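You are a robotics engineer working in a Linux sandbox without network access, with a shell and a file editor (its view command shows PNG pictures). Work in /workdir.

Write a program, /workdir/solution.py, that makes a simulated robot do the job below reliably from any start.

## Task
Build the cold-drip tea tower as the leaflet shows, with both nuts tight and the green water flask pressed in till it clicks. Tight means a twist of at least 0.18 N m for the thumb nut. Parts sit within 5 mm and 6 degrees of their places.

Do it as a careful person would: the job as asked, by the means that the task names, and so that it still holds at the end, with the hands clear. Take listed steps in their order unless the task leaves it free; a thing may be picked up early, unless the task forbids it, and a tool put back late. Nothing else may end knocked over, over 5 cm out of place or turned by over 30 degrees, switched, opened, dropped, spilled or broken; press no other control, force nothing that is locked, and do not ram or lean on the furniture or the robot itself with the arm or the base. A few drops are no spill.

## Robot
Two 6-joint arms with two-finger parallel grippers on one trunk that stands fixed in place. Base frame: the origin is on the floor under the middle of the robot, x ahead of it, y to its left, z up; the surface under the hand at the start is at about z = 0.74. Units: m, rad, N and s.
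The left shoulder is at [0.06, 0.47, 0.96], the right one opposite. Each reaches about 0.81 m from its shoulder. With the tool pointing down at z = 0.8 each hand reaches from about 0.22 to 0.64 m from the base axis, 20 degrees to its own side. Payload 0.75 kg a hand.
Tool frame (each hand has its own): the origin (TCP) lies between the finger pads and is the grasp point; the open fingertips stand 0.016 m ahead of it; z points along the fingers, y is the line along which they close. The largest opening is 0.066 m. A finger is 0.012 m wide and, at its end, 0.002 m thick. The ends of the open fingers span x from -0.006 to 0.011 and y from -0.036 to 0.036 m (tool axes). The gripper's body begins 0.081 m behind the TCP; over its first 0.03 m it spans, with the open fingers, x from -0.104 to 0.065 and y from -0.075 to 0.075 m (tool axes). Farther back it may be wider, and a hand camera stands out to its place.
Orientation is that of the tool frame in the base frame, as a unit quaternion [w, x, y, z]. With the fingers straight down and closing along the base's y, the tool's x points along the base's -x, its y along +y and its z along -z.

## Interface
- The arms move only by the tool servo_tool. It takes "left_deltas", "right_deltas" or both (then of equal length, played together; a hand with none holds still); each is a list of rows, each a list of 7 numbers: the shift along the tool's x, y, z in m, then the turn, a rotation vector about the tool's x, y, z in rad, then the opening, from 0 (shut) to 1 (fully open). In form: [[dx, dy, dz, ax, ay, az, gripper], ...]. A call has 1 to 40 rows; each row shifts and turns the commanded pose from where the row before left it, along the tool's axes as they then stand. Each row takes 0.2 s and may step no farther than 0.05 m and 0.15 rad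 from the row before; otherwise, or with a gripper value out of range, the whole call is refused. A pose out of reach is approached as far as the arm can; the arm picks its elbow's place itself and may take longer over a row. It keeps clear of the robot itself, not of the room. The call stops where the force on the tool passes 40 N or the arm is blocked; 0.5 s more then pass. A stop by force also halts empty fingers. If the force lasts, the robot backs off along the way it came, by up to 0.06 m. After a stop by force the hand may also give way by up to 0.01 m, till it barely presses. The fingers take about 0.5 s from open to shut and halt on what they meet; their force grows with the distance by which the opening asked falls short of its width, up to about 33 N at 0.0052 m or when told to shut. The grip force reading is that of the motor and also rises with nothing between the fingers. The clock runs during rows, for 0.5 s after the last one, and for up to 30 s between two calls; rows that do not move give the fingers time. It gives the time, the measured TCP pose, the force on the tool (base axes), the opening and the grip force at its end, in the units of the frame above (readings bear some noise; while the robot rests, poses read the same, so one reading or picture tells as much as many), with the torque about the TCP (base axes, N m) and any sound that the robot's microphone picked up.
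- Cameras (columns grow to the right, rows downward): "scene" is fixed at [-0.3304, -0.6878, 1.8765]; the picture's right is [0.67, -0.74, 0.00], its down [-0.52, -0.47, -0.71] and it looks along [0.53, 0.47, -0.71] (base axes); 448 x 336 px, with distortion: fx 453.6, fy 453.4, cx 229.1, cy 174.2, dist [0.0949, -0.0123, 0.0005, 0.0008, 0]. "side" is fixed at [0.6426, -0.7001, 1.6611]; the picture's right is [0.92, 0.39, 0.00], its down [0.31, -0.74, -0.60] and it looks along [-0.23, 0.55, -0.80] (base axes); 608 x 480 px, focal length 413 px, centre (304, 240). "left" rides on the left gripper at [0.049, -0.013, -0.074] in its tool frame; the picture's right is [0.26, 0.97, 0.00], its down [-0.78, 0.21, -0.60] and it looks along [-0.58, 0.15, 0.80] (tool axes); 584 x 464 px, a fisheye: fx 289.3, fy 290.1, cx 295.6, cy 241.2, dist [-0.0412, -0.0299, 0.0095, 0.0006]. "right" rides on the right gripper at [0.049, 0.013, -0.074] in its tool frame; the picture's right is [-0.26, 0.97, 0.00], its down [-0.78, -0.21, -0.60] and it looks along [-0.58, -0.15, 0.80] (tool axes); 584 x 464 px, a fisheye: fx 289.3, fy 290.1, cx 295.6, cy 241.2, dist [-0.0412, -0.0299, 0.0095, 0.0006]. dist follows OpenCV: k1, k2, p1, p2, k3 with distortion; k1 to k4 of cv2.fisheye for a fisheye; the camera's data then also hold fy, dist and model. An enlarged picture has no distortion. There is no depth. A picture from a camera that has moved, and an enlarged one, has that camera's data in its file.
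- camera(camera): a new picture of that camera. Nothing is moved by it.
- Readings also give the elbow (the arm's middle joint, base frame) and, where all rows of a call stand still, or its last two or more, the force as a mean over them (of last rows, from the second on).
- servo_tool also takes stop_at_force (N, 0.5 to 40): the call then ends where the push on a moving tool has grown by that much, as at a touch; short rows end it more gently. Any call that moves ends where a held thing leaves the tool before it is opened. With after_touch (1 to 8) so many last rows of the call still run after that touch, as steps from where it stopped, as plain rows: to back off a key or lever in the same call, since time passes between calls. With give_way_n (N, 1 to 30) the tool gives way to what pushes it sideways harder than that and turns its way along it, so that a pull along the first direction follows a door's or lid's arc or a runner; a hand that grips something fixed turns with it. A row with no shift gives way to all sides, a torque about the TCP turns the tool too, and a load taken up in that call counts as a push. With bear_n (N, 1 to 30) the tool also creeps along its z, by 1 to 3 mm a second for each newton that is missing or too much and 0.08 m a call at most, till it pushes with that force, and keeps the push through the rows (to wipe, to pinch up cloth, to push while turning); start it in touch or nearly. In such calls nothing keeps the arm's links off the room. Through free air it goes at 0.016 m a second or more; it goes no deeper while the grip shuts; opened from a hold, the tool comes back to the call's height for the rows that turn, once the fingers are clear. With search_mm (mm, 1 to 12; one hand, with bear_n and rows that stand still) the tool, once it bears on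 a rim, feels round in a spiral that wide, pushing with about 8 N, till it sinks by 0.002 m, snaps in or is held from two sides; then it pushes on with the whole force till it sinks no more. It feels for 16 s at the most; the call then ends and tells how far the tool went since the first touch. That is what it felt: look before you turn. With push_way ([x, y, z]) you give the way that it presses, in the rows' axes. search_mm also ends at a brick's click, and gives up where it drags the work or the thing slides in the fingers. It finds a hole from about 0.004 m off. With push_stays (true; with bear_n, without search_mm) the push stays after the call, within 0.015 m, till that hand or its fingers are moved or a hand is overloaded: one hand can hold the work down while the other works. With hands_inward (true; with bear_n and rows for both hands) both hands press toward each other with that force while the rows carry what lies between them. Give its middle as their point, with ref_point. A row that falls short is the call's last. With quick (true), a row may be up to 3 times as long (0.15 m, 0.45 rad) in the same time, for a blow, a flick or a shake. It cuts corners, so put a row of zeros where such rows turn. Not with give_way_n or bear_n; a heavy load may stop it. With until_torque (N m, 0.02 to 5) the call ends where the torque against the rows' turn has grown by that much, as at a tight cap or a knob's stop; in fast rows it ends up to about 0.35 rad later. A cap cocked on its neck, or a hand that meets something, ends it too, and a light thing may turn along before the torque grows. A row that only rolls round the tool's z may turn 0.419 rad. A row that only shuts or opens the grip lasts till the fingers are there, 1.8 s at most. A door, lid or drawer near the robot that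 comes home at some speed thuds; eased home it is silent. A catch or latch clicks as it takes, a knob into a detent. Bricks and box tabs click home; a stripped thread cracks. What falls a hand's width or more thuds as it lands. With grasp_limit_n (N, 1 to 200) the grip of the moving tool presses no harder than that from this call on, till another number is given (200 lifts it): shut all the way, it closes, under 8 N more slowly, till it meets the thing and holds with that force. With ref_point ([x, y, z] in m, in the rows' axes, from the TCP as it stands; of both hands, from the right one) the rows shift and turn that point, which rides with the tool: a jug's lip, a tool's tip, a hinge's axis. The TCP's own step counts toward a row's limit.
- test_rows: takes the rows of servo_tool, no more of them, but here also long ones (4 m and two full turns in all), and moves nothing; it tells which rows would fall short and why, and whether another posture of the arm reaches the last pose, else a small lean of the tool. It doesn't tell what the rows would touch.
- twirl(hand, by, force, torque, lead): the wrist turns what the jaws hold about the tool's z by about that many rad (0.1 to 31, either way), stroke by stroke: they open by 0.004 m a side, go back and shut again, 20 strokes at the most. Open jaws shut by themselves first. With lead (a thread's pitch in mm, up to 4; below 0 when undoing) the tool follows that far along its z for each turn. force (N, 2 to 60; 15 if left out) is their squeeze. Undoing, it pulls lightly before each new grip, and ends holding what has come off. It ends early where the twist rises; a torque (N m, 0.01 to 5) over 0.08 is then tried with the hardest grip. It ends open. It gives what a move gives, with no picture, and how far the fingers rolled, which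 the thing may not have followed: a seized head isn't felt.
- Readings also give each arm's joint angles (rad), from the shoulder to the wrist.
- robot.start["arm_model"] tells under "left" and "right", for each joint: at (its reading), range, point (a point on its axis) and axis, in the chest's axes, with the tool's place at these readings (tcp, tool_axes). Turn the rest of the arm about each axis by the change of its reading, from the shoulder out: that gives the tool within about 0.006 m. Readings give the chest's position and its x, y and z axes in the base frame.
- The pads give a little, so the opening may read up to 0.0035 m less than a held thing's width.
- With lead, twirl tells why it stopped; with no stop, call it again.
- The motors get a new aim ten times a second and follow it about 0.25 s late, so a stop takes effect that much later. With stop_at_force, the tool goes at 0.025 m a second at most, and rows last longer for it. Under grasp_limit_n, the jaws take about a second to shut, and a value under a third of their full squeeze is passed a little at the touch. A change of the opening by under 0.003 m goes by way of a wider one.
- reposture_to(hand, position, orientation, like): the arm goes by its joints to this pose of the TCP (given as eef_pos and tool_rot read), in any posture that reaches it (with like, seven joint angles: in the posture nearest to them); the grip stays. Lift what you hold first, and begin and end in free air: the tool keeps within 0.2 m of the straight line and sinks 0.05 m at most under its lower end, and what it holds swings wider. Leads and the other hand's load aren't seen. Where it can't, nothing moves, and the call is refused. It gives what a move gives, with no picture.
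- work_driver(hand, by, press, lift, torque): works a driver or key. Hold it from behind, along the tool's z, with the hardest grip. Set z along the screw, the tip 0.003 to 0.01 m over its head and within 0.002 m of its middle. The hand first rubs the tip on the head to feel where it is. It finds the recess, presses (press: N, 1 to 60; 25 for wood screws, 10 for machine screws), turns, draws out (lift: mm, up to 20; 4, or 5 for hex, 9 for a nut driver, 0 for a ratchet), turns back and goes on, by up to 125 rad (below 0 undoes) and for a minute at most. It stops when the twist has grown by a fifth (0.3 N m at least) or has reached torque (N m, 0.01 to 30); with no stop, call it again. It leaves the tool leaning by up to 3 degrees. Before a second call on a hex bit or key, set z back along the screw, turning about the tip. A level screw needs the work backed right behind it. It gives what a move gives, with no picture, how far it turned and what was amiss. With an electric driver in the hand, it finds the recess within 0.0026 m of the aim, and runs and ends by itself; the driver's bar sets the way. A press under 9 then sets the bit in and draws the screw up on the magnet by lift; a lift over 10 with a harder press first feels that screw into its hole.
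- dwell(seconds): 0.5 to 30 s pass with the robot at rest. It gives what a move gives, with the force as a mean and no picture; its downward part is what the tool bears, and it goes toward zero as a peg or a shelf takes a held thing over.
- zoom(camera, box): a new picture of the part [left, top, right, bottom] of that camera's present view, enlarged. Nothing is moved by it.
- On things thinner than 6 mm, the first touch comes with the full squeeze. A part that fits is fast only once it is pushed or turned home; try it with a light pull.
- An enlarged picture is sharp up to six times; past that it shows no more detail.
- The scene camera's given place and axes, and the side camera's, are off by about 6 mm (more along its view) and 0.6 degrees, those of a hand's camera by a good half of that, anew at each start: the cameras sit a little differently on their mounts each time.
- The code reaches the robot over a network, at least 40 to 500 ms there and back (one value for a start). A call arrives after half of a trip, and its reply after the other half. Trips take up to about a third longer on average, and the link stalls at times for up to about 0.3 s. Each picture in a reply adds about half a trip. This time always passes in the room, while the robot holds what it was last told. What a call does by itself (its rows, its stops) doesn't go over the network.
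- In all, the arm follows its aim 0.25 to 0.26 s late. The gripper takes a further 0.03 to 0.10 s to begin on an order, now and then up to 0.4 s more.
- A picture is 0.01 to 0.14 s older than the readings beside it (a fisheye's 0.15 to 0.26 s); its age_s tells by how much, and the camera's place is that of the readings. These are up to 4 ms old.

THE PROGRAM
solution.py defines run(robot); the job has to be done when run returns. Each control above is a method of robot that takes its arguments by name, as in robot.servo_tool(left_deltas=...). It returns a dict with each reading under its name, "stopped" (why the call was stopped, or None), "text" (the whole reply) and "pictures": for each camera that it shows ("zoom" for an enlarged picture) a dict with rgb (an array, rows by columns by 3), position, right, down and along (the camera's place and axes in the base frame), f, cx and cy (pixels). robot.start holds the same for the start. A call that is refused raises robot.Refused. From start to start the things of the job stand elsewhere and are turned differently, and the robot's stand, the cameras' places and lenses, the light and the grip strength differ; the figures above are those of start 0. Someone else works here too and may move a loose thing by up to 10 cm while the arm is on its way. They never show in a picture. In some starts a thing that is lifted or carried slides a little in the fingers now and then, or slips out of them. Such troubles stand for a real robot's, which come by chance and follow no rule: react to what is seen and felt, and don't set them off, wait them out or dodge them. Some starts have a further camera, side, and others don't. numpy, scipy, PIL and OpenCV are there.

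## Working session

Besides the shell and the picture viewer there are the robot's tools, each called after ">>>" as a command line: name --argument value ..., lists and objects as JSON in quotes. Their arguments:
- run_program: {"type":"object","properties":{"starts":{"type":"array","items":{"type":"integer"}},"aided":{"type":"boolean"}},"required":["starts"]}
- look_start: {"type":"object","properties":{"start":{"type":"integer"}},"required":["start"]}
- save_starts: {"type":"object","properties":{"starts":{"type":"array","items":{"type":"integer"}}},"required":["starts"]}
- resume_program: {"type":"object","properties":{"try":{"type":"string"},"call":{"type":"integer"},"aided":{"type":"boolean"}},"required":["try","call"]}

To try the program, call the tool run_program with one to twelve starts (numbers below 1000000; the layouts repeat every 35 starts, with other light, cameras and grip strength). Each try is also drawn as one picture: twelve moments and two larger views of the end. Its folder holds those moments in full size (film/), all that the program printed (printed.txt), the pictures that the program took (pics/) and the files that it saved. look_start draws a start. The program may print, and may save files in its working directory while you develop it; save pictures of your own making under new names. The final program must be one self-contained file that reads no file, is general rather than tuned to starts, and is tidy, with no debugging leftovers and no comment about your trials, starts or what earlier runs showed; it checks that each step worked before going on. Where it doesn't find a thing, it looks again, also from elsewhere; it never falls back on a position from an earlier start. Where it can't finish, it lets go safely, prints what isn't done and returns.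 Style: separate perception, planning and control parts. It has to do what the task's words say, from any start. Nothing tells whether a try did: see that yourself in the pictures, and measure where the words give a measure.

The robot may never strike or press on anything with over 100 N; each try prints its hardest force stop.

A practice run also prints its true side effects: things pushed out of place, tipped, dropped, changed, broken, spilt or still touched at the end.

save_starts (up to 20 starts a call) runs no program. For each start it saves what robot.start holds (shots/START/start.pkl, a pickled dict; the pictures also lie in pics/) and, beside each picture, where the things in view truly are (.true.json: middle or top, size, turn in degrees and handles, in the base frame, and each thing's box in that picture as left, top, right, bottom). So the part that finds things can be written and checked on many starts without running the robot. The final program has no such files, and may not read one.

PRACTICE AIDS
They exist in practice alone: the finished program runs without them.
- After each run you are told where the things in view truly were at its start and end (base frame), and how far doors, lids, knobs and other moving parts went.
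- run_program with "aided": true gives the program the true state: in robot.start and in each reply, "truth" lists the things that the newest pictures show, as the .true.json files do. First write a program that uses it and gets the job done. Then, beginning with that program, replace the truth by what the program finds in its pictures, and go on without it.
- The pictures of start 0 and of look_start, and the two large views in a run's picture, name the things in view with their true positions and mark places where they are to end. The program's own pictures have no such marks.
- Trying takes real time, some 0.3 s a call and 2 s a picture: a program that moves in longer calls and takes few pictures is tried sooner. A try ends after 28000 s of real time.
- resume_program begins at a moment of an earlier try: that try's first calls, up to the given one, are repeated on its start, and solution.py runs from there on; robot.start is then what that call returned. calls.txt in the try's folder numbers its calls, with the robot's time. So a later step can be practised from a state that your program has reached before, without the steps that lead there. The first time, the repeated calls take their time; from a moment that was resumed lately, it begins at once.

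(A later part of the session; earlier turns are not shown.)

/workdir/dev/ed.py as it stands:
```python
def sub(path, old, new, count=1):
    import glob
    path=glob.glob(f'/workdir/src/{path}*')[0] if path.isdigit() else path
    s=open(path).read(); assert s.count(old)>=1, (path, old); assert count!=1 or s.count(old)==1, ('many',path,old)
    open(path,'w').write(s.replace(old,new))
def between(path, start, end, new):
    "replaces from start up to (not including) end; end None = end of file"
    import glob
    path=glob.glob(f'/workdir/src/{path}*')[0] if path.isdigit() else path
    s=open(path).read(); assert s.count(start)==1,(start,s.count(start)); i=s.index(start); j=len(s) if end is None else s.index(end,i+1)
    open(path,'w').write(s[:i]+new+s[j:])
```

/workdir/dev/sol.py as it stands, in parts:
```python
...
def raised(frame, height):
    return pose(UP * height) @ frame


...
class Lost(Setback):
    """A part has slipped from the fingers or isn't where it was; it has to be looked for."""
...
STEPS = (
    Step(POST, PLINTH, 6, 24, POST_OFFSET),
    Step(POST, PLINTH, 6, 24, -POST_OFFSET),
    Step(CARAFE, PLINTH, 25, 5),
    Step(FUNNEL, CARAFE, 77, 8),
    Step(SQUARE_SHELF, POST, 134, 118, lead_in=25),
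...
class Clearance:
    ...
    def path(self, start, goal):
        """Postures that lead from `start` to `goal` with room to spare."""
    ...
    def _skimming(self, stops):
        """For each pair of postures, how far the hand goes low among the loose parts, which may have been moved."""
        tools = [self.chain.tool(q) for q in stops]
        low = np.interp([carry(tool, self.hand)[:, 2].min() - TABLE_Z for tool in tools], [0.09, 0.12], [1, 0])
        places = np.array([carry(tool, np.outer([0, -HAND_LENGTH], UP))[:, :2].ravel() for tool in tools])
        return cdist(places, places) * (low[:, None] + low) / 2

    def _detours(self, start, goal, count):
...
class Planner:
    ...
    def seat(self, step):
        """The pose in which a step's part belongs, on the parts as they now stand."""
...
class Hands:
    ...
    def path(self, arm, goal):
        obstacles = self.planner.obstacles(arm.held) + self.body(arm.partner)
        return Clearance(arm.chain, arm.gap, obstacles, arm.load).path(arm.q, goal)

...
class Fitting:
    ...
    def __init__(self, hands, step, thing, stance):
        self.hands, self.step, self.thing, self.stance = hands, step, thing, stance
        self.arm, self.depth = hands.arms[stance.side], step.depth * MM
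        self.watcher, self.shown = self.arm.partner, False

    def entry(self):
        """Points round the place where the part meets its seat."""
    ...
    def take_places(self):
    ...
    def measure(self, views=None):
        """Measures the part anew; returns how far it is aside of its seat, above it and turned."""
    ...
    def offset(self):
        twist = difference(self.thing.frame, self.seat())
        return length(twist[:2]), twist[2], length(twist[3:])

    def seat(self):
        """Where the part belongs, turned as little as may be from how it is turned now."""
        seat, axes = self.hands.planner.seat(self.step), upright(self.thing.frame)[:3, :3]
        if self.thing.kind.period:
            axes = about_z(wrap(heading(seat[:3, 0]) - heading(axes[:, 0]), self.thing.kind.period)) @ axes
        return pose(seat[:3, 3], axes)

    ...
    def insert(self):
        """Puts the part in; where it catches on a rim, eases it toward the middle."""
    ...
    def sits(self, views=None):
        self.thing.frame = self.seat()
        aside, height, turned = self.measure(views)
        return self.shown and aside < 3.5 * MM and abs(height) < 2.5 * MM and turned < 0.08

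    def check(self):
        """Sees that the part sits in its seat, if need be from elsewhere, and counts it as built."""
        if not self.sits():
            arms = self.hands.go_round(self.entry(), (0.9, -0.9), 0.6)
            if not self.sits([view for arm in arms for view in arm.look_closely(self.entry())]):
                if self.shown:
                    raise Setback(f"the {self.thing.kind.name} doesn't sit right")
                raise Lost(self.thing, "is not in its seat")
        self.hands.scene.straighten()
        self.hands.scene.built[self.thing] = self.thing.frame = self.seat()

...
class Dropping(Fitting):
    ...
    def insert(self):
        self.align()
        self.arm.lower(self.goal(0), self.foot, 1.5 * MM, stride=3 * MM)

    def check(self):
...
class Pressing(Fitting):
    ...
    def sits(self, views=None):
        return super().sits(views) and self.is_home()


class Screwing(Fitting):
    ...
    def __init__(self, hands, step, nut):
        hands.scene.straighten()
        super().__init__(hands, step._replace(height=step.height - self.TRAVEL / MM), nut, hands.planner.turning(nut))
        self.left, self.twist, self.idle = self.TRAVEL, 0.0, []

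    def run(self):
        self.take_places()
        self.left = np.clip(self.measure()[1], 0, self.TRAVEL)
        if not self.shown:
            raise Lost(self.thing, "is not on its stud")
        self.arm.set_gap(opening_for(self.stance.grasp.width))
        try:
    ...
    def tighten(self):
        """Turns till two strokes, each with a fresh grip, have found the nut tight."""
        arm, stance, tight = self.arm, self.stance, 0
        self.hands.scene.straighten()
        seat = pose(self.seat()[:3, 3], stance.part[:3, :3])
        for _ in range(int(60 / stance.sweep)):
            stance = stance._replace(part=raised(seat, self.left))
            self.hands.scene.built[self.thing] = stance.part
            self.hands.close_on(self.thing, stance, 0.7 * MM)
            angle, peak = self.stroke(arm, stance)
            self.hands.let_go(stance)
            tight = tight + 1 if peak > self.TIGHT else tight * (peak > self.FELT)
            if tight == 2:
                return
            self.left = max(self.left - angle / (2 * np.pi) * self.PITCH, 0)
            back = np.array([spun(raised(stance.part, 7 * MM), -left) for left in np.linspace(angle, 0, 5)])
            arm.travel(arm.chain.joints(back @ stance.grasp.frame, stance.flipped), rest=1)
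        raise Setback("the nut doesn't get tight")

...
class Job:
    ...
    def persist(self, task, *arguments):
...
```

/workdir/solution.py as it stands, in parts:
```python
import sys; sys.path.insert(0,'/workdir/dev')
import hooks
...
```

View /tmp/a.png

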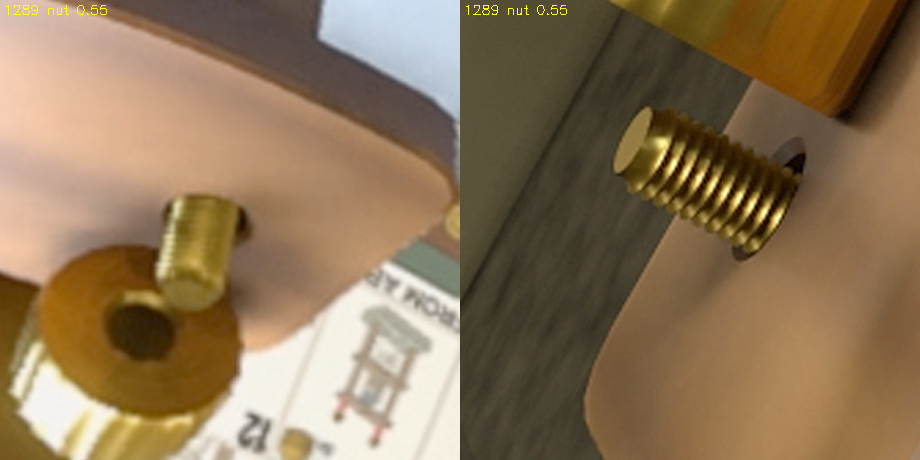

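```bash
cd /workdir; sed -n '/^class Overview/,$p' src/35_edges.py; ./lg 026_start9 | grep -B6 -A1 -m1 "REFUSED" | cut -c1-220; ./lg 026_start9 | grep "plan fit round" | cut -c1-200;  ./lg 026_start5 | grep -B14 -m1 "no free path" | grep -E "plan|SETB" | cut -c1-220
```

```text
class Overview:
    """The table from above, as several views agree on it at each height."""

    CELL, LAYER, COARSE = 1.5 * MM, 3 * MM, 8

    def __init__(self, views, low, high):
        self.low = np.array(low, float)
        self.blocks = np.ceil(np.subtract(high, low) / self.CELL / self.COARSE).astype(int)
        self.views, self.layers = views, {}
        self.pictures = [np.dstack([view.tone - self._mat_tone(view), view.free]) for view in views]

    @staticmethod
    def _mat_tone(view):
        spots = np.mgrid[0.28:0.7:0.01, -0.55:0.5:0.01, TABLE_Z:1].reshape(3, -1).T
        tones = view.tone[view.free_cells(spots)]
        return np.median(tones if len(tones) > 20 else view.tone.reshape(-1, 3), 0)

    def layer(self, index):
        """The edges (as doubled directions) and the tint that the views show on one level."""
        if index not in self.layers:
            cells = (np.indices(self.blocks).transpose(1, 2, 0) + 0.5) * self.COARSE - 0.5
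            spots = np.dstack([self.low + cells * self.CELL,
                               np.full(self.blocks, TABLE_Z + index * self.LAYER)])
            total = np.zeros((*self.blocks * self.COARSE, 6), np.float32)
            for view, picture in zip(self.views, self.pictures):
                self._add_view(total, view, picture, spots)
            mean = total[..., :5] / (total[..., 5:] + 0.05)
            edges = cv2.GaussianBlur(mean[..., :2], (0, 0), 0.7).view(np.complex64)
            self.layers[index] = edges, np.float16(tint_of(mean[..., 2:]))
        return self.layers[index]

    def _add_view(self, total, view, picture, spots):
        sight, pixels, n = view.eye - spots, view.project(spots), self.COARSE
        worth = np.clip(0.3 * sight[..., 2] / length(sight) ** 2, 0, 1) ** 2
        j, i, wide, high = cv2.boundingRect(np.uint8(view.shows(pixels, -10) & (worth > 0.03)))
        if not wide:
            return
        fine = cv2.resize(np.float32(np.dstack([pixels, worth])[i:i + high, j:j + wide]), None, fx=n, fy=n)
        flat = cv2.remap(picture, fine[..., :2], None, cv2.INTER_LINEAR)
        weight = fine[..., 2] * cv2.erode(np.floor(flat[..., 3]), np.ones((3, 3)))
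        dx, dy = (cv2.Sobel(flat, -1, *order, scale=1 / 8) for order in ((0, 1), (1, 0)))
        xx, yy, xy = (cv2.transform(a * b, np.ones((1, 4))) for a, b in ((dx, dx), (dy, dy), (dx, dy)))
        scale = weight / (cv2.dilate(xx + yy, np.ones((3, 3))) + 0.025 ** 2)
        total[i * n:(i + high) * n, j * n:(j + wide) * n] += cv2.merge(
            [(xx - yy) * scale, 2 * xy * scale] + [plane * weight for plane in cv2.split(flat)])

    def mat(self):
        """The room above the largest plain area."""
        plain = length(np.float32(self.layer(0)[1][..., :2])) < 0.16
        _, labels, sizes, _ = cv2.connectedComponentsWithStats(cv2.erode(np.uint8(plain), np.ones((7, 7))))
        cells = np.argwhere(labels == 1 + sizes[1:, cv2.CC_STAT_AREA].argmax())
        corners = (self.low + cells[ConvexHull(cells).vertices] * self.CELL) / MM
        return Hull([(x, y, z) for x, y in corners for z in (0, 2000)])

    def candidates(self, kind, rest, count):
        """The likeliest places of a part that lies on the table as `rest` has it, with scores.

        A guess is a cell and a turn. Coarse guesses are sifted by tint, then by edges too;
        the best of them are refined.
        """
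        period = kind.period if abs(rest[2, 2]) > 0.99 else 2 * np.pi
        yaws = np.linspace(0, period, int(period * kind.shape.reach / (3 * MM)) + 1, endpoint=False)
        body, shape = Thing(kind, rest), (*self.blocks * self.COARSE, len(yaws))
        top = self._top_of(body)
        likeness = {index: tint_likeness(kind, self.layer(index)[1]) for index in set(self._levels(top))}
        near = cv2.blur(np.float32(np.max(list(likeness.values()), 0)), (35, 35))[::3, ::3]
        cells = np.argwhere(near >= min(0.06 + kind.shape.reach, near.max())) * 3
        guesses = np.vstack([np.c_[cells, np.full(len(cells), k)] for k in range(0, len(yaws), 2)])
        guesses = guesses[np.argsort(-self._tint_score(guesses, yaws, top[::4], likeness))[:80000]]

        def judged(guesses):
            return (self._edge_score(guesses, yaws, body)
                    * (0.15 + self._tint_score(guesses, yaws, top, likeness)))

        guesses = guesses[np.argsort(-judged(guesses))[:2000]]
        around = np.argwhere(np.ones((3, 3, min(3, len(yaws))))) - 1
        guesses = (guesses[:, None] + around).reshape(-1, 3) % shape
        score = judged(guesses)
        found = []
        for _ in range(count):
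            best = guesses[score.argmax()]
            place = pose([*self.low + best[:2] * self.CELL, TABLE_Z], about_z(yaws[best[2]]))
            found.append((score.max(), Thing(kind, place @ rest)))
            score[length(guesses[:, :2] - best[:2]) * self.CELL < 24 * MM] = -1
        return found

    @staticmethod
    def _top_of(body):
        """Some points of a body that show from above."""
        skin = carry(body.frame, body.solid.skin)
        low, high = skin.min(0), skin.max(0)
        columns = np.mgrid[low[0]:high[0]:11j, low[1]:high[1]:9j, high[2]:0:-MM]
        columns = columns.reshape(3, 99, -1).transpose(1, 2, 0)
        depth = body.distance(columns)
        solid = depth.min(1) < -0.7 * MM
        return columns[solid, (depth[solid] < 0).argmax(1)]

    def _levels(self, points):
        return np.rint(points[:, 2] / self.LAYER).astype(int)

    def _cells(self, guesses, yaws, point):
        """Flat indices of the cells on which each guess puts a point of the part."""
        turned, width = complex(*point[:2]) * np.exp(1j * yaws) / self.CELL, self.blocks[1] * self.COARSE
        shifts = (np.rint(turned.real) * width + np.rint(turned.imag)).astype(int)
        return guesses[:, 0] * width + guesses[:, 1] + shifts[guesses[:, 2]]

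    def _tint_score(self, guesses, yaws, points, likeness):
        return sum(likeness[level].take(self._cells(guesses, yaws, point), mode="clip")
                   for point, level in zip(points, self._levels(points))) / len(points)

    def _edge_score(self, guesses, yaws, body):
        points, tangents = body.edges(np.array([1e-3, 0, 5]), max(body.solid.reach / 14, 3 * MM))
        flat = np.abs(tangents[:, 2]) < 0.5
        total = 0
        for point, tangent, level in zip(points[flat], tangents[flat], self._levels(points[flat])):
            edges = self.layer(level)[0].take(self._cells(guesses, yaws, point), mode="clip")
            total -= (edges * np.exp(-2j * (heading(tangent) + yaws))[guesses[:, 2]]).real
        return total / flat.sum()


def tint_likeness(kind, tint):
    spread = np.r_[0.04 + 0.25 * np.abs(kind.tint[:2]) + 0.05 * length(kind.tint[:2]), 0.35]
    return np.exp(-0.5 * (((tint - kind.tint) / spread) ** 2).sum(-1))


 556 888  nudge r [-0.7 0.9 -3.1] went [-0.5 0.3 -2] F [-1.9 -0.2 2.4] 1.6
 556 888 lower r miss [-0.5 0.4 -1.1 9.4 -13.4 3.6] F [-1.5 -1.2 2.4]
 557 890 gap r (0, 200) 55.3
 558 891  nudge r [0 0 3] went [-1.1 0.1 0.1] F [3.1 0.3 -3.5] -2.2
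 559 892  nudge r [0 0 40.7] went [0.1 -0.2 40.1] F [2.9 1.1 -2.9] -2.0
 560 899 travel l 1 dq [6.4 -5.1 6.3 -5.5 1.2 2.7]
 562 901 REFUSED reposture_to it found no way there; nothing moved
 562 901 SETBACK _reposture the right arm can't change its posture: it found no way there; nothing moved
 549 870 plan fit round r c1.3 t50 at [485 -241 760] q[0.6 0.6 2.1 0.6 -0.5 -0.3] > r c0.6 t50 at [481 29 1018] q[0.7 0.7 0.9 0.8 1.1 -1.1]
 576 919 plan fit round r c1.3 t50 at [466 -244 760] q[0.6 0.6 2.2 0.6 -0.6 -0.3] > r c0.4 t50 at [481 9 1018] q[0.6 0.7 1 0.8 1.1 -1.2]
 600 950 plan fit round r c1.2 t50 at [449 -248 760] q[0.6 0.6 2.3 0.6 -0.6 -0.2] > r c0.3 t50 at [481 -11 1018] q[0.6 0.6 1.1 0.8 1 -1.3]
 623 980 plan fit round r c1.2 t50 at [433 -252 760] q[0.7 0.6 2.3 0.6 -0.7 -0.2] > r c0.3 t50 at [481 -27 1018] q[0.6 0.6 1.1 0.8 1 -1.3]
 182 305 plan fit carafe l c0.6 t80 at [429 222 821] q[-0.6 0.7 2.4 -0 -1.3 -0] > l c1.6 t80 at [479 -90 846] q[-0.7 1.1 1.1 1.2 -0.8 -0.9]
 192 326 SETBACK make the left arm has no free path
```

```bash
cd /workdir; cat > /tmp/e.py <<'E'
import sys; sys.path.insert(0,'/workdir/dev')
from ed import *
sub('70','''        self.left, self.twist, self.idle = self.TRAVEL, 0.0, []

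    def run(self):
        self.take_places()
        self.left = np.clip(self.measure()[1], 0, self.TRAVEL)
        if not self.shown:
            raise Lost(self.thing, "is not on its stud")
''','''        self.left, self.twist, self.idle = self.offset()[1], 0.0, []

    def run(self):
        self.take_places()
        if not self.sits():
            self.check()
            self.take_places()
        self.left = np.clip(self.offset()[1], 0, self.TRAVEL)
''')
sub('70','''        self.watcher, self.shown = self.arm.partner, False
''','''        self.watcher, self.shown = self.arm.partner, False
        self.left = 0.0  # how far above its seat the part should stand by itself
''')
sub('70','''        self.thing.frame = self.seat()
        aside, height, turned = self.measure(views)
        return self.shown and aside < 3.5 * MM and abs(height) < 2.5 * MM and turned < 0.08
''','''        self.thing.frame = raised(self.seat(), self.left)
        aside, height, turned = self.measure(views)
        return self.shown and aside < 3.5 * MM and abs(height - self.left) < 2.5 * MM and turned < 0.08
''')
sub('70','self.hands.scene.built[self.thing] = self.thing.frame = self.seat()','self.hands.scene.built[self.thing] = self.thing.frame = raised(self.seat(), self.left)')
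sub('70','''            if tight == 2:
                return
''','''            if tight == 2:
                self.left = 0.0
                return
''')
sub('50','''        """For each pair of postures, how far the hand goes low among the loose parts, which may have been moved."""
''','''        """For each pair of postures, how far the hand goes low among the loose parts, which may have been moved.

        Bending the wrist the other way counts as a long way.
        """
''')
sub('50','''        return cdist(places, places) * (low[:, None] + low) / 2
''','''        return (cdist(places, places) + 0.2 * (np.outer(stops[:, 4], stops[:, 4]) < 0)) * (low[:, None] + low) / 2
''')
E
python /tmp/e.py; ./p -c "import hooks"; cat solution.py
```

```text
import sys; sys.path.insert(0,'/workdir/dev')
import hooks
def run(robot): hooks.run(robot)
```

```bash
cd /workdir; cat > solution.py <<'E'
import sys; sys.path.insert(0,'/workdir/dev')
import hooks
from sol import *
def body(job): job.persist(job.do, STEPS[job.done])
def run(robot): hooks.run(robot,'/workdir/runs/026_start49/ck/1206.pkl',body)
E
```

```text
(no output)
```

>>> resume_program --try "026_start49" --call 1206 --aided true

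```text
start 49: the program ran to its end; ended at 2237 s after 327 calls; force stops 0; side effects: none; picture: runs/027_start49/film.png
truly, at the start (base frame, m): tower post middle [0.587, 0.175, 0.751], turned -91.0 degrees; tower post middle [0.538, 0.222, 0.751], turned -89.0 degrees; square-holed shelf middle [0.615, -0.101, 0.746], turned -2.0 degrees; round-holed shelf middle [0.577, -0.185, 0.746], turned -4.0 degrees; glass carafe middle [0.653, 0.495, 0.782], turned 136.0 degrees; china funnel middle [0.394, 0.447, 0.75], turned -12.0 degrees; leaf chamber middle [0.448, 0.329, 0.777], turned -143.0 degrees; tall sieve middle [0.57, 0.355, 0.769], turned 164.0 degrees; rolled tea ball middle [0.352, -0.003, 0.754], turned -95.0 degrees; drip spreader middle [0.458, -0.335, 0.748], turned 137.0 degrees; brass dripper middle [0.398, -0.21, 0.76], turned -170.0 degrees; walnut lid middle [0.61, -0.356, 0.753], turned -69.0 degrees; thumb nut middle [0.385, -0.135, 0.753], turned 179.0 degrees; thumb nut middle [0.43, 0.063, 0.753], turned 133.0 degrees; green water flask middle [0.758, -0.385, 0.784], turned 58.0 degrees; tiny dish middle [0.41, -0.025, 0.746], turned -90.0 degrees
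truly, at the end (base frame, m): tower post middle [0.58, 0.118, 0.885], turned -92.0 degrees; tower post middle [0.58, -0.018, 0.885], turned -90.0 degrees; square-holed shelf middle [0.58, 0.05, 0.886], turned -90.0 degrees; round-holed shelf middle [0.58, 0.05, 1.004], turned 89.0 degrees; glass carafe middle [0.58, 0.05, 0.808], turned -161.0 degrees; china funnel middle [0.58, 0.049, 0.852], turned -18.0 degrees; leaf chamber middle [0.58, 0.051, 0.915], turned 156.0 degrees; tall sieve middle [0.58, 0.051, 0.933], turned 89.0 degrees; rolled tea ball middle [0.577, 0.048, 0.921], turned -10.0 degrees; drip spreader middle [0.581, 0.051, 0.965], turned -167.0 degrees; brass dripper middle [0.398, -0.21, 0.76], turned -170.0 degrees; walnut lid middle [0.61, -0.356, 0.753], turned -69.0 degrees; thumb nut middle [0.58, -0.017, 1.023], turned -122.0 degrees; thumb nut middle [0.58, 0.118, 1.023], turned 172.0 degrees; green water flask middle [0.758, -0.385, 0.784], turned 58.0 degrees; marble plinth middle [0.58, 0.05, 0.755], turned -90.0 degrees
```

```bash
cd /workdir; r=$(ls -t runs | head -1); echo $r; ./lg $r | awk '/turning/{c++} c>=1' | grep -E "nudge|stroke" | sed -n '4,50p' | cut -c1-150
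```

```text
027_start49
1262 1825  nudge l [-0.2 0.2 -0] [-0 -0 -261.8] went [0.2 0.3 3] F [6.3 -0 0.7] -0.2
1263 1826  nudge l [-0.5 -0.1 -1.9] [10.3 -6.5 -269.2] went [-0.1 -0 -2.5] F [6.7 -0.4 0] -0.9
1264 1828  nudge l [-0.4 -0.1 -0.6] [6.2 -14.8 -253] went [-0.9 -0 -0.3] F [6.1 -0.3 0] -0.8
1265 1829  nudge l [0.5 -0.1 -0.6] [7.1 -13.5 -255.5] went [-0.4 -0.4 -0.1] F [-5.3 -0.8 -2.2] -1.5
1266 1830  nudge l [0.9 0.2 -0.6] [9.5 -10.2 -265.6] went [1.1 -0.3 -0] F [-5.1 -0.7 -1] -0.3
1267 1832  nudge l [-0.2 0.5 -0.4] [6.7 -13.7 -260] went [0.2 0.1 0.4] F [-7 -1.1 -1.6] -0.7
1267 1832 stroke 90 M [2 6 1 6 5 4] net [0 1 -1 1 0 0] true [581 118 1030] y120.0 t0
1270 1838  nudge l [0.7 0.4 -7.8] went [0.7 0.5 -8.1] F [0.3 0.6 0.4] 0.3
1272 1841  nudge l [-0.4 0.3 0.5] [-0 -0 -261.8] went [0.5 0.8 0.6] F [5.9 -0.4 0.4] -0.4
1273 1842  nudge l [-1 -0.5 -0.4] [1 -4.2 -263.4] went [-1.3 -0.2 -0.2] F [6.2 -1.4 -0.3] -1.1
1274 1844  nudge l [0.4 -0.3 -0.6] [1 -14 -253.7] went [-0.1 0.3 -0.1] F [6.5 -0.8 1.4] 0.5
1275 1845  nudge l [0.4 -0.6 -0.1] [8.3 -7.6 -253.7] went [0.4 -0.2 -0.1] F [-4.4 -0.9 -1.3] -0.7
1276 1846  nudge l [-0 -0.5 -0.5] [7.8 -13.1 -263.1] went [-0.1 -1 0] F [-4.7 -1.3 -1.6] -1.0
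1277 1848  nudge l [0.1 0.5 -0.6] [6.3 -10.1 -268] went [1.1 -0 0.3] F [-7.3 -1.8 -1.4] -0.5
1277 1848 stroke 90 M [9 1 0 8 9 4] net [5 -3 -2 3 3 -1] true [581 117 1030] y30.0 t0
1280 1854  nudge l [0 0 -7.5] went [-0 0.1 -7.4] F [1.9 -0.8 1.7] 1.5
1282 1857  nudge l [-0.4 0.3 0.6] [-0 -0 -261.8] went [-0.3 -0.3 0.5] F [6.6 0.5 -0.8] -1.7
1283 1858  nudge l [-0 0.6 -0.6] [-1.5 -17.1 -265.2] went [-0 0.6 0] F [5.7 -0.3 -1] -1.8
1284 1860  nudge l [-0 -0.1 -0.6] [3 -10.6 -251.8] went [-0.7 0.2 -0.1] F [6.5 -0 -0.7] -1.6
1285 1861  nudge l [0.7 -0.4 -0.6] [9.8 -14.9 -257.6] went [0.3 -0.2 -0.1] F [-5.5 -0.6 -1.9] -1.2
1286 1862  nudge l [0.3 -0.2 -0.6] [9.9 -16.7 -263.3] went [1.1 -0.5 0.2] F [-5.6 -0.8 -2.4] -1.7
1287 1864  nudge l [-0.8 0.3 -0.6] [15.4 -12 -266.3] went [-0.6 -0.1 -0.1] F [-7.5 -0.8 -3.7] -2.8
1287 1864 stroke 90 M [13 7 -1 1 5 6] net [8 4 -3 -5 -1 2] true [581 117 1030] y-60.0 t0
1290 1870  nudge l [0.3 0.5 -6.5] went [0.8 0.3 -3.4] F [1.8 0.1 1.1] 0.9
1291 1871  nudge l [-0.5 0.2 -3.1] went [-0.7 0.1 -4.4] F [1.9 0.1 1.6] 1.3
1293 1874  nudge l [0 -0 0] [-0 -0 -261.8] went [0.4 -0.2 0.2] F [5.9 -0.2 0.6] -0.2
1294 1875  nudge l [-0.4 0.2 -0.4] [0.3 -7.4 -259.4] went [-0.2 0.5 0.2] F [5.1 -0.4 1] 0.3
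1295 1877  nudge l [-0.2 -0.3 -0.2] [0.3 -11.9 -255.4] went [-0.6 0.3 -0.4] F [6.2 -1 0.5] -0.3
1296 1878  nudge l [0.4 -0.6 -0.4] [6.5 -10.7 -253.5] went [-0.2 -0.7 -0.1] F [-5.2 -1.5 0.3] 1.0
1297 1879  nudge l [0.6 0.1 -0] [7.3 -13.2 -266.7] went [0.8 -0.2 0.2] F [-6 -0.6 -0.1] 0.7
1298 1880  nudge l [-0.2 0.3 -0.1] [11.9 -10.5 -270.8] went [0.2 -0.5 0.1] F [-7.2 -0.9 0] 0.9
1298 1880 stroke 90 M [6 6 4 10 6 7] net [1 2 2 5 0 2] true [581 117 1029] y-151.0 t0
1301 1887  nudge l [0.2 0.6 -8.2] went [0.2 0.7 -7] F [-0.5 -1.2 0.3] 0.4
1302 1888  nudge l [0 0 -1.3] went [-0.6 0.2 -2.3] F [1.6 -0.4 2] 1.8
1304 1890  nudge l [0.4 -0.3 0.6] [-0 -0 -261.8] went [0.5 0.2 0.4] F [5.7 0.5 1.1] 0.3
1305 1892  nudge l [-0.2 -0.5 -0.2] [-1.4 -13.1 -270.3] went [-0 -0.3 -0] F [4.7 0.5 0.8] 0.2
1306 1893  nudge l [-0.2 -0.2 -0.2] [0.4 -10.7 -249.4] went [-0.3 0.5 -0.1] F [5.1 -0.3 1.1] 0.4
1307 1894  nudge l [0 -0.7 -0.2] [8 -9.7 -257.5] went [0.2 -0 -0.4] F [-5 -0.9 -1] -0.4
1308 1896  nudge l [-0.3 -0.7 -0.4] [11.9 -14.6 -268.7] went [-0.4 -1.2 0.1] F [-4.3 -1.2 -1.3] -0.8
1309 1897  nudge l [0.1 0.5 -0.5] [5.6 -11.7 -263.8] went [0.5 0 0.3] F [-6.7 -0.3 -1] -0.1
1309 1897 stroke 90 M [9 8 1 7 9 10] net [4 4 -1 1 3 5] true [581 117 1029] y120.0 t0
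1312 1903  nudge l [-0.3 -0.3 -7.1] went [-0.3 -0 -5.5] F [1.1 -0 1.8] 1.7
1313 1904  nudge l [0 0 -1.6] went [-0.1 -0.1 -3] F [1.1 -0.2 1.4] 1.3
1315 1907  nudge l [-0.5 0.3 0.6] [-0 -0 -261.8] went [-1 -1.1 0.2] F [6.7 0.3 -1] -1.9
1316 1908  nudge l [0.6 1.4 -0.6] [-2.5 -21.4 -264.5] went [0.4 1.1 -0.1] F [6.1 0.3 0.2] -0.6
1317 1910  nudge l [0.3 0.2 -0.5] [4.8 -9.6 -259.1] went [0.7 0.4 -0.1] F [5.3 -0.4 0.5] -0.2
1318 1911  nudge l [-0.4 -0.2 -0.4] [9.4 -9.3 -249.9] went [-0.6 0.1 0] F [-4.6 -0 -1.9] -1.3
```

```bash
cd /workdir; cat src/30_camera.py; sed -n 1,40p src/10_geometry.py
```

```text
# ======================================================================================
# Perception: pictures
# ======================================================================================

class Station:
    """Where a hand's camera stood for some pictures, from both arms' readings at the time."""

    def __init__(self, own, other):
        self.chain, self.q, self.gap = own
        self.other = other
        self.update()

    def update(self):
        """Follows a change of the arm's calibration."""
        self.frame = self.chain.camera(self.q)

    @property
    def middle(self):
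        return self.frame[:3, 3]

    def robot_pieces(self):
        """The solids of the robot that may be in the way."""
        return arm_pieces(self.chain, self.q, self.gap)[:4] + arm_pieces(*self.other)


class View:
    """A picture of a hand's camera, whole or enlarged."""

    def __init__(self, picture, station):
        self.rgb, self.station = picture["rgb"], station
        self.focal = np.array([picture["f"], picture.get("fy", picture["f"])])
        self.centre = np.array([picture["cx"], picture["cy"]]) - 0.5
        self.fisheye = picture["dist"] if picture.get("model") == "fisheye" else None
        self.size = np.array(self.rgb.shape[1::-1])
        self.tone = cv2.GaussianBlur(np.log(self.rgb + np.float32(25)), (0, 0), 0.7)
        rows = cv2.blur(self.tone, (1, 5))[::4]
        self.grain = max(np.median(length(rows[:, 2:] - rows[:, :-2])) / 2, 0.003)

    @property
    def frame(self):
        return self.station.frame

    @property
    def eye(self):
        return self.station.middle

    def _bent(self, angle):
        k, square = self.fisheye, angle * angle
        return angle * (1 + square * (k[0] + square * (k[1] + square * (k[2] + square * k[3]))))

    def pixels_of(self, local):
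        """Pixels of points in the camera's frame."""
        if self.fisheye is None:
            flat = local[..., :2] / np.maximum(local[..., 2:], 1e-3)
        else:
            radius = length(local[..., :2])[..., None] + 1e-12
            angle = np.minimum(np.arctan2(radius, local[..., 2:]), 1.5)
            flat = local[..., :2] * self._bent(angle) / radius
        return flat * self.focal + self.centre

    def project(self, points):
        return self.pixels_of(within(self.frame, points))

    def slopes(self, points):
        """Pixels of points, and their change (n, 2, 3) with the points' places."""
        pixels = self.project(points)
        return pixels, np.stack([(self.project(points + step) - pixels) / 1e-5
                                 for step in np.eye(3) * 1e-5], -1)

    def bearings(self, pixels):
        """Unit rays through pixels, in the camera's frame."""
        flat = (pixels - self.centre) / self.focal
        if self.fisheye is None:
            return unit(np.c_[flat, np.ones(len(flat))])
        table = np.linspace(0, 1.5, 600)
        angle = np.interp(length(flat), self._bent(table), table)
        return np.c_[unit(flat) * np.sin(angle)[:, None], np.cos(angle)]

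    def shows(self, pixels, border=4):
        """Which pixels lie in the picture."""
        inside = ((pixels > border) & (pixels < self.size - 1 - border)).all(-1)
        if self.fisheye is not None:
            inside &= length(pixels - self.centre) < self.focal[0] - border
        return inside

    def free(self):
        return self.free_pixels(5)

    def free_cells(self, points):
        """Rows and columns of those points that lie in the picture and clear of the robot."""
        pixels = self.project(points)
        columns, rows = pixels[self.shows(pixels)].astype(int).T
        return rows[self.free[rows, columns] > 0], columns[self.free[rows, columns] > 0]

    def free_pixels(self, border):
        """A mask of the picture, less the robot and a border round it."""
        free = self.shows(np.dstack(np.meshgrid(*map(np.arange, self.size))), 0).astype(np.uint8)
        for piece in self.station.robot_pieces():
            corners = within(self.frame, carry(piece.frame, piece.solid.corners))
            local = np.linspace(corners[:, None], corners[None], 12).reshape(-1, 3)
            local = local[local[:, 2] > 0.3 * length(local)]
            if len(local) > 2:
                cv2.fillConvexPoly(free, cv2.convexHull(self.pixels_of(local).astype(np.int32)), 0)
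        return cv2.erode(free, np.ones((2 * border + 1,) * 2, np.uint8))


# ======================================================================================
# Perception: self-calibration of the arms
# ======================================================================================

class Calibration:
    """Finds both arms' errors from what their cameras see of the still room."""

    def __init__(self, chains):
        self.chains = list(chains)
        self.width = len(Chain.ERROR_SPREAD)
        self.mean = np.zeros(self.width * len(self.chains))
        self.information = np.diag(np.tile(Chain.ERROR_SPREAD ** -2, len(self.chains)))

    def values(self):
        return np.concatenate([chain.errors for chain in self.chains])

    def shift(self, step, views):
        for chain, part in zip(self.chains, step.reshape(-1, self.width)):
            chain.errors = chain.errors + part
        for view in views:
            view.station.update()

    def jacobian(self, station):
        """Twist of a camera for a change of each error of both arms."""
        result = np.zeros((6, len(self.mean)))
        first = self.chains.index(station.chain) * self.width
        result[:, first:first + self.width] = station.chain.camera_jacobian(station.q)
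        return result

    def solve(self, views):
        """Calibrates; returns the least number of agreeing sightings that an arm has."""
        found = [self._features(view) for view in views]
        owner = np.concatenate([np.full(len(at), i) for i, (at, _) in enumerate(found)])
        rays = np.vstack([view.bearings(at) for view, (at, _) in zip(views, found)])
        pairs = self._matches([descriptors for _, descriptors in found])
        pairs = self._fit_pairs(views, owner, rays, pairs)
        seen = owner[self._fit_tracks(views, owner, rays, pairs)]
        return min(sum(views[i].station.chain is chain for i in seen) for chain in self.chains)

    @staticmethod
    def _features(view):
        grey = (np.sqrt(cv2.cvtColor(view.rgb, cv2.COLOR_RGB2GRAY) / 255) * 255).astype(np.uint8)
        sift = cv2.SIFT_create(1200, 3, 0.012, 10, 1.3, enable_precise_upscale=True)
        keys, descriptors = sift.detectAndCompute(grey, view.free_pixels(16))
        if len(keys) < 2:
            return np.zeros((2, 2)), np.zeros((2, 128), np.float32)
        descriptors = np.sqrt(descriptors / (descriptors.sum(1, keepdims=True) + 1e-6))
        return np.array([key.pt for key in keys]), descriptors

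    @staticmethod
    def _matches(descriptors):
        first = np.cumsum([0] + [len(d) for d in descriptors])
        pairs = []
        for i, j in itertools.combinations(range(len(descriptors)), 2):
            alike = descriptors[i] @ descriptors[j].T
            rows, best = np.arange(len(alike)), alike.argmax(1)
            top = alike[rows, best]
            mutual = alike.max(0)[best] == top
            alike[rows, best] = 0
            good = mutual & (1 - top < 0.6 * (1 - alike.max(1)))
            if good.sum() >= 15:
                pairs.append(np.c_[first[i] + rows[good], first[j] + best[good]])
        return np.vstack(pairs) if pairs else np.zeros((0, 2), int)

    def _state(self, views):
        poses = np.array([view.frame for view in views])
        return poses[:, :3, 3], poses[:, :3, :3], np.array([self.jacobian(v.station) for v in views])

    def _fit_pairs(self, views, owner, rays, pairs):
        """Makes the two rays of each match meet; returns the matches for which they do."""
        i, j = owner[pairs.T]
        for tolerance in np.geomspace(0.1, 0.002, 22):
            places, axes, slopes = self._state(views)
            a, b = np.einsum("nij,nj->ni", axes[owner], rays)[pairs.T]
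            line = places[j] - places[i]
            across_a, across_b, normal = np.cross(line, a), np.cross(line, b), np.cross(a, b)
            norm = np.hypot(length(across_a), length(across_b)) + 1e-3
            miss = (line * normal).sum(1) / norm
            by_line = normal - (miss / norm)[:, None] * (np.cross(a, across_a) + np.cross(b, across_b))
            rows = (np.einsum("nk,nkp->np", np.c_[-by_line, np.cross(across_b, a)], slopes[i])
                    + np.einsum("nk,nkp->np", np.c_[by_line, np.cross(b, across_a)], slopes[j]))
            rows /= norm[:, None]
            weighted = rows.T / (tolerance ** 2 + miss ** 2) / 4
            pull = weighted @ miss + self.information @ (self.values() - self.mean)
            self.shift(-np.linalg.solve(weighted @ rows + self.information, pull), views)
        return pairs[np.abs(miss) < 0.004]

    def _fit_tracks(self, views, owner, rays, pairs):
        """Bundle adjustment; returns the features that agree with the result."""
        graph = sparse.coo_matrix((np.ones(len(pairs)), pairs.T), (len(rays),) * 2)
        label = connected_components(graph, directed=False)[1]
        used = np.flatnonzero(np.bincount(label)[label] >= 3)
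        if len(used) < 30:
            return used
        track = np.unique(label[used], return_inverse=True)[1]
        gather = sparse.csr_matrix((np.ones(len(used)), (track, np.arange(len(used)))))
        owner, rays = owner[used], rays[used]

        def by_track(terms):
            return (gather @ terms.reshape(len(used), -1)).reshape(-1, *terms.shape[1:])

        places, axes, _ = self._state(views)
        ray = np.einsum("nij,nj->ni", axes[owner], rays)
        across = np.eye(3) * 1.000001 - ray[:, :, None] * ray[:, None]
        points = np.linalg.solve(by_track(across), by_track(across @ places[owner, :, None]))[..., 0]
        for tolerance in np.r_[np.geomspace(0.006, 0.0015, 8), [0.0015] * 4]:
            places, axes, slopes = self._state(views)
            sight = points[track] - places[owner]
            way = unit(sight)
            miss = way - np.einsum("nij,nj->ni", axes[owner], rays)
            weight = (length(sight) > 0.08) / (0.003 * (1 + (length(miss) / tolerance) ** 2 / 2))
            by_point = (np.eye(3) - way[:, :, None] * way[:, None]) / length(sight)[:, None, None]
            by_camera = np.concatenate([-by_point, np.cross(np.eye(3), way[:, None])], 2)
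            by_error = weight[:, None, None] * by_camera @ slopes[owner]
            by_point, weighted = weight[:, None, None] * by_point, weight[:, None] * miss
            spread = np.linalg.inv(by_track(by_point @ by_point) + np.eye(3))
            coupling = by_track(by_point @ by_error)
            point_pull = by_track(by_point @ weighted[..., None])
            flat, reduced = by_error.reshape(-1, len(self.mean)), spread @ coupling
            information = (self.information + flat.T @ flat
                           - np.einsum("nip,niq->pq", coupling, reduced))
            pull = (self.information @ (self.values() - self.mean) + flat.T @ weighted.ravel()
                    - np.einsum("nip,ni->p", reduced, point_pull[..., 0]))
            step = -np.linalg.solve(information, pull)
            points -= (spread @ point_pull)[..., 0] + reduced @ step
            self.shift(step, views)
        self.mean, self.information = self.values(), information
        agree = length(miss) < 0.004
        self.landmarks = points[by_track(agree * 1.0) >= 4]
        return used[agree]


"""Builds the cold-drip tea tower with two arms.

Geometry    rigid motions, the arms' kinematics and the shapes of the parts
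Perception  self-calibration of the arms; finding and measuring parts in pictures
Planning    grasps, placements and collision-free paths
Control     accurate motion of the soft arms
Job         the leaflet's steps, each one checked before the next
"""
import collections
import contextlib
import copy
import functools
import itertools
from typing import NamedTuple

import cv2
import numpy as np
import scipy.sparse as sparse
from scipy.linalg import block_diag
from scipy.sparse.csgraph import connected_components, dijkstra
from scipy.spatial import ConvexHull, KDTree
from scipy.spatial.distance import cdist
from scipy.spatial.transform import Rotation

# ======================================================================================
# Geometry: rigid motions
# ======================================================================================

MM = 1e-3
TABLE_Z = 0.74
UP = np.array([0.0, 0.0, 1.0])


def turn(vector):
    """Rotation matrix of a rotation vector."""
    return cv2.Rodrigues(np.array(vector, float))[0]


def turn_of(matrix):
    """Rotation vector of a rotation matrix."""
```

```bash
cd /workdir; sed -n '1,/^class Fit/p' src/35_edges.py; grep -n "\.tone\|\.rgb" src/*.py dev/*.py | cut -c1-140 | grep -v "^src/35"| head -20; python -c "
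import cv2,numpy as np;print(cv2.__version__,np.__version__)
try: cv2.remap(np.zeros((9,9,3),np.float16),np.zeros((3,3,2),np.float32),None,1);print('f16 ok')
except Exception as e: print('no f16')"
```

```text
# ======================================================================================
# Perception: fitting parts to the edges in pictures
# ======================================================================================

def clearness(contrast):
    return contrast ** 2 / (contrast ** 2 + 0.012 ** 2)


class Outline:
    """The edges of one thing that one view should show."""

    def __init__(self, thing, view, screens):
        self.thing, self.view = thing, view
        eye = within(thing.frame, view.eye)
        step = np.clip(5 * length(eye - thing.solid.middle) / view.focal[0], 2 * MM, 4 * MM)
        points, tangents = thing.solid.edges(eye, step)
        places = carry(thing.frame, points)
        keep = view.shows(view.project(places)) & (np.abs((unit(eye - points) * tangents).sum(1)) < 0.97)
        for screen in screens:
            if screen is not thing and keep.any() and self._may_hide(screen):
                keep[keep] = ~screen.hides(places[keep], view.eye, self._margin(screen))
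        self.points, self.tangents = points[keep], tangents[keep]

    @staticmethod
    def _margin(screen):
        return -0.2 * MM if isinstance(screen, Thing) else 1.0 * MM

    def _may_hide(self, screen):
        ways = np.array([screen.middle, self.thing.middle]) - self.view.eye
        reaches = np.array([screen.solid.reach, self.thing.solid.reach]) / length(ways)
        apart = np.arccos(np.clip(unit(ways[0]) @ unit(ways[1]), -1, 1))
        return reaches.max() > 1 or apart < np.arcsin(reaches).sum()

    def match(self, tolerance):
        """Looks across each edge point for the likeliest edge in the picture.

        Gives the points, the pixels by which they move across the edge for a shift, the
        pixels by which they miss, the tolerance in pixels and the edges' contrast.
        """
        places = carry(self.thing.frame, self.points)
        pixels, slopes = self.view.slopes(places)
        along = unit(np.einsum("nij,nj->ni", slopes, self.tangents @ self.thing.frame[:3, :3].T))
        across = along[:, ::-1] * [1, -1]
        rates = np.einsum("ni,nij->nj", across, slopes)
        spread = np.clip(tolerance * length(rates), 0.7, 24)
        reach = int(2.5 * spread.max()) + 3
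        steps = np.arange(-reach, reach + 1)
        line = pixels[:, None] + steps[:, None] * across[:, None]
        strip = np.mean([cv2.remap(self.view.tone, np.float32(line + aside * along[:, None]), None,
                                   cv2.INTER_LINEAR, borderMode=cv2.BORDER_REPLICATE)
                         for aside in (-2.4, -1.2, 0, 1.2, 2.4)], 0)
        contrast = length(strip[:, 2:] - strip[:, :-2]) / 2
        before, here, after = contrast[:, :-2], contrast[:, 1:-1], contrast[:, 2:]
        peak = (here > before) & (here >= after)
        offsets = steps[2:-2] + peak * (before - after) / (2 * np.minimum(before - 2 * here + after, -1e-6))
        here = here * peak
        best = (clearness(here) * np.sqrt(here) * np.exp(-0.5 * (offsets / spread[:, None]) ** 2)).argmax(1)
        rows = np.arange(len(best))
        return places, rates, offsets[rows, best], spread, here[rows, best]

    def support(self):
        """For each edge point, how well the picture bears it out: 0 to 1."""
        _, _, miss, spread, contrast = self.match(0.6 * MM)
        odds = (contrast / (2.3 * self.view.grain)) ** 4
        return odds / (1 + odds) * np.exp(-0.5 * (miss / spread) ** 2)

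    def darkness(self):
        """How much darker than the picture at large it is just inside the edge points."""
        inside = carry(self.thing.frame, 0.7 * self.points + 0.3 * self.points.mean(0))
        return np.median(self.view.tone[::8, ::8, 0]) - self.view.tone[self.view.free_cells(inside)][:, 0]


def outlines_of(things, views, screens):
    found = [Outline(thing, view, pieces + list(screens))
             for view, pieces in ((view, view.station.robot_pieces()) for view in views) for thing in things
             if view.shows(view.project(carry(thing.frame, thing.solid.skin))).any()]
    return [outline for outline in found if len(outline.points) >= 6]


def support_of(thing, outlines):
    """The share of a thing's edges that the pictures bear out.

    It is reckoned for the edges across each of the thing's axes, and the least one counts.
    """
    outlines = [outline for outline in outlines if outline.thing is thing]
    if sum(len(outline.points) for outline in outlines) < 20:
        return 0.0
    across = 1.001 - np.vstack([outline.tangents for outline in outlines]) ** 2
    return (np.concatenate([outline.support() for outline in outlines]) @ across / across.sum(0)).min()


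class Fit:
src/30_camera.py:30:        self.rgb, self.station = picture["rgb"], station
src/30_camera.py:34:        self.size = np.array(self.rgb.shape[1::-1])
src/30_camera.py:35:        self.tone = cv2.GaussianBlur(np.log(self.rgb + np.float32(25)), (0, 0), 0.7)
src/30_camera.py:36:        rows = cv2.blur(self.tone, (1, 5))[::4]
src/30_camera.py:149:        grey = (np.sqrt(cv2.cvtColor(view.rgb, cv2.COLOR_RGB2GRAY) / 255) * 255).astype(np.uint8)
src/40_scene.py:34:    rim, inside = (view.tone[view.free_cells(carry(sieve.frame, circle(r * MM, z * MM, 2 * MM)[0]))][:, 2]
dev/draw.py:7:    H,W=view.rgb.shape[:2]
dev/draw.py:12:    im=cv2.warpAffine(view.rgb,M,(size,size),flags=cv2.INTER_CUBIC)
dev/hooks.py:64:      views=[(sts.index(v.station),cv2.imencode('.jpg',v.rgb,[1,97,cv2.IMWRITE_JPEG_SAMPLING_FACTOR,cv2.IMWRITE_JPEG_SAMPLIN
dev/meas.py:8:    if not hasattr(v,'tone'): v.tone=cv2.GaussianBlur(np.log(v.rgb.astype(np.float32)+25),(0,0),.8)
dev/meas.py:9:    return v.tone
dev/meas.py:37:                    im=cv2.warpAffine(((v.rgb/255.)**.7*255).astype(np.uint8),np.array([[z,0,size/2-z*c[0]],[0,z,size/2-z*c[1
dev/sol.py:678:        self.rgb, self.station = picture["rgb"], station
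dev/sol.py:682:        self.size = np.array(self.rgb.shape[1::-1])
dev/sol.py:683:        self.tone = cv2.GaussianBlur(np.log(self.rgb + np.float32(25)), (0, 0), 0.7)
dev/sol.py:684:        rows = cv2.blur(self.tone, (1, 5))[::4]
dev/sol.py:797:        grey = (np.sqrt(cv2.cvtColor(view.rgb, cv2.COLOR_RGB2GRAY) / 255) * 255).astype(np.uint8)
dev/sol.py:936:        strip = np.mean([cv2.remap(self.view.tone, np.float32(line + aside * along[:, None]), None,
dev/sol.py:957:        return np.median(self.view.tone[::8, ::8, 0]) - self.view.tone[self.view.free_cells(inside)][:, 0]
dev/sol.py:1057:        self.pictures = [np.dstack([view.tone - self._mat_tone(view), view.free]) for view in views]
4.12.0 2.3.5
no f16
```

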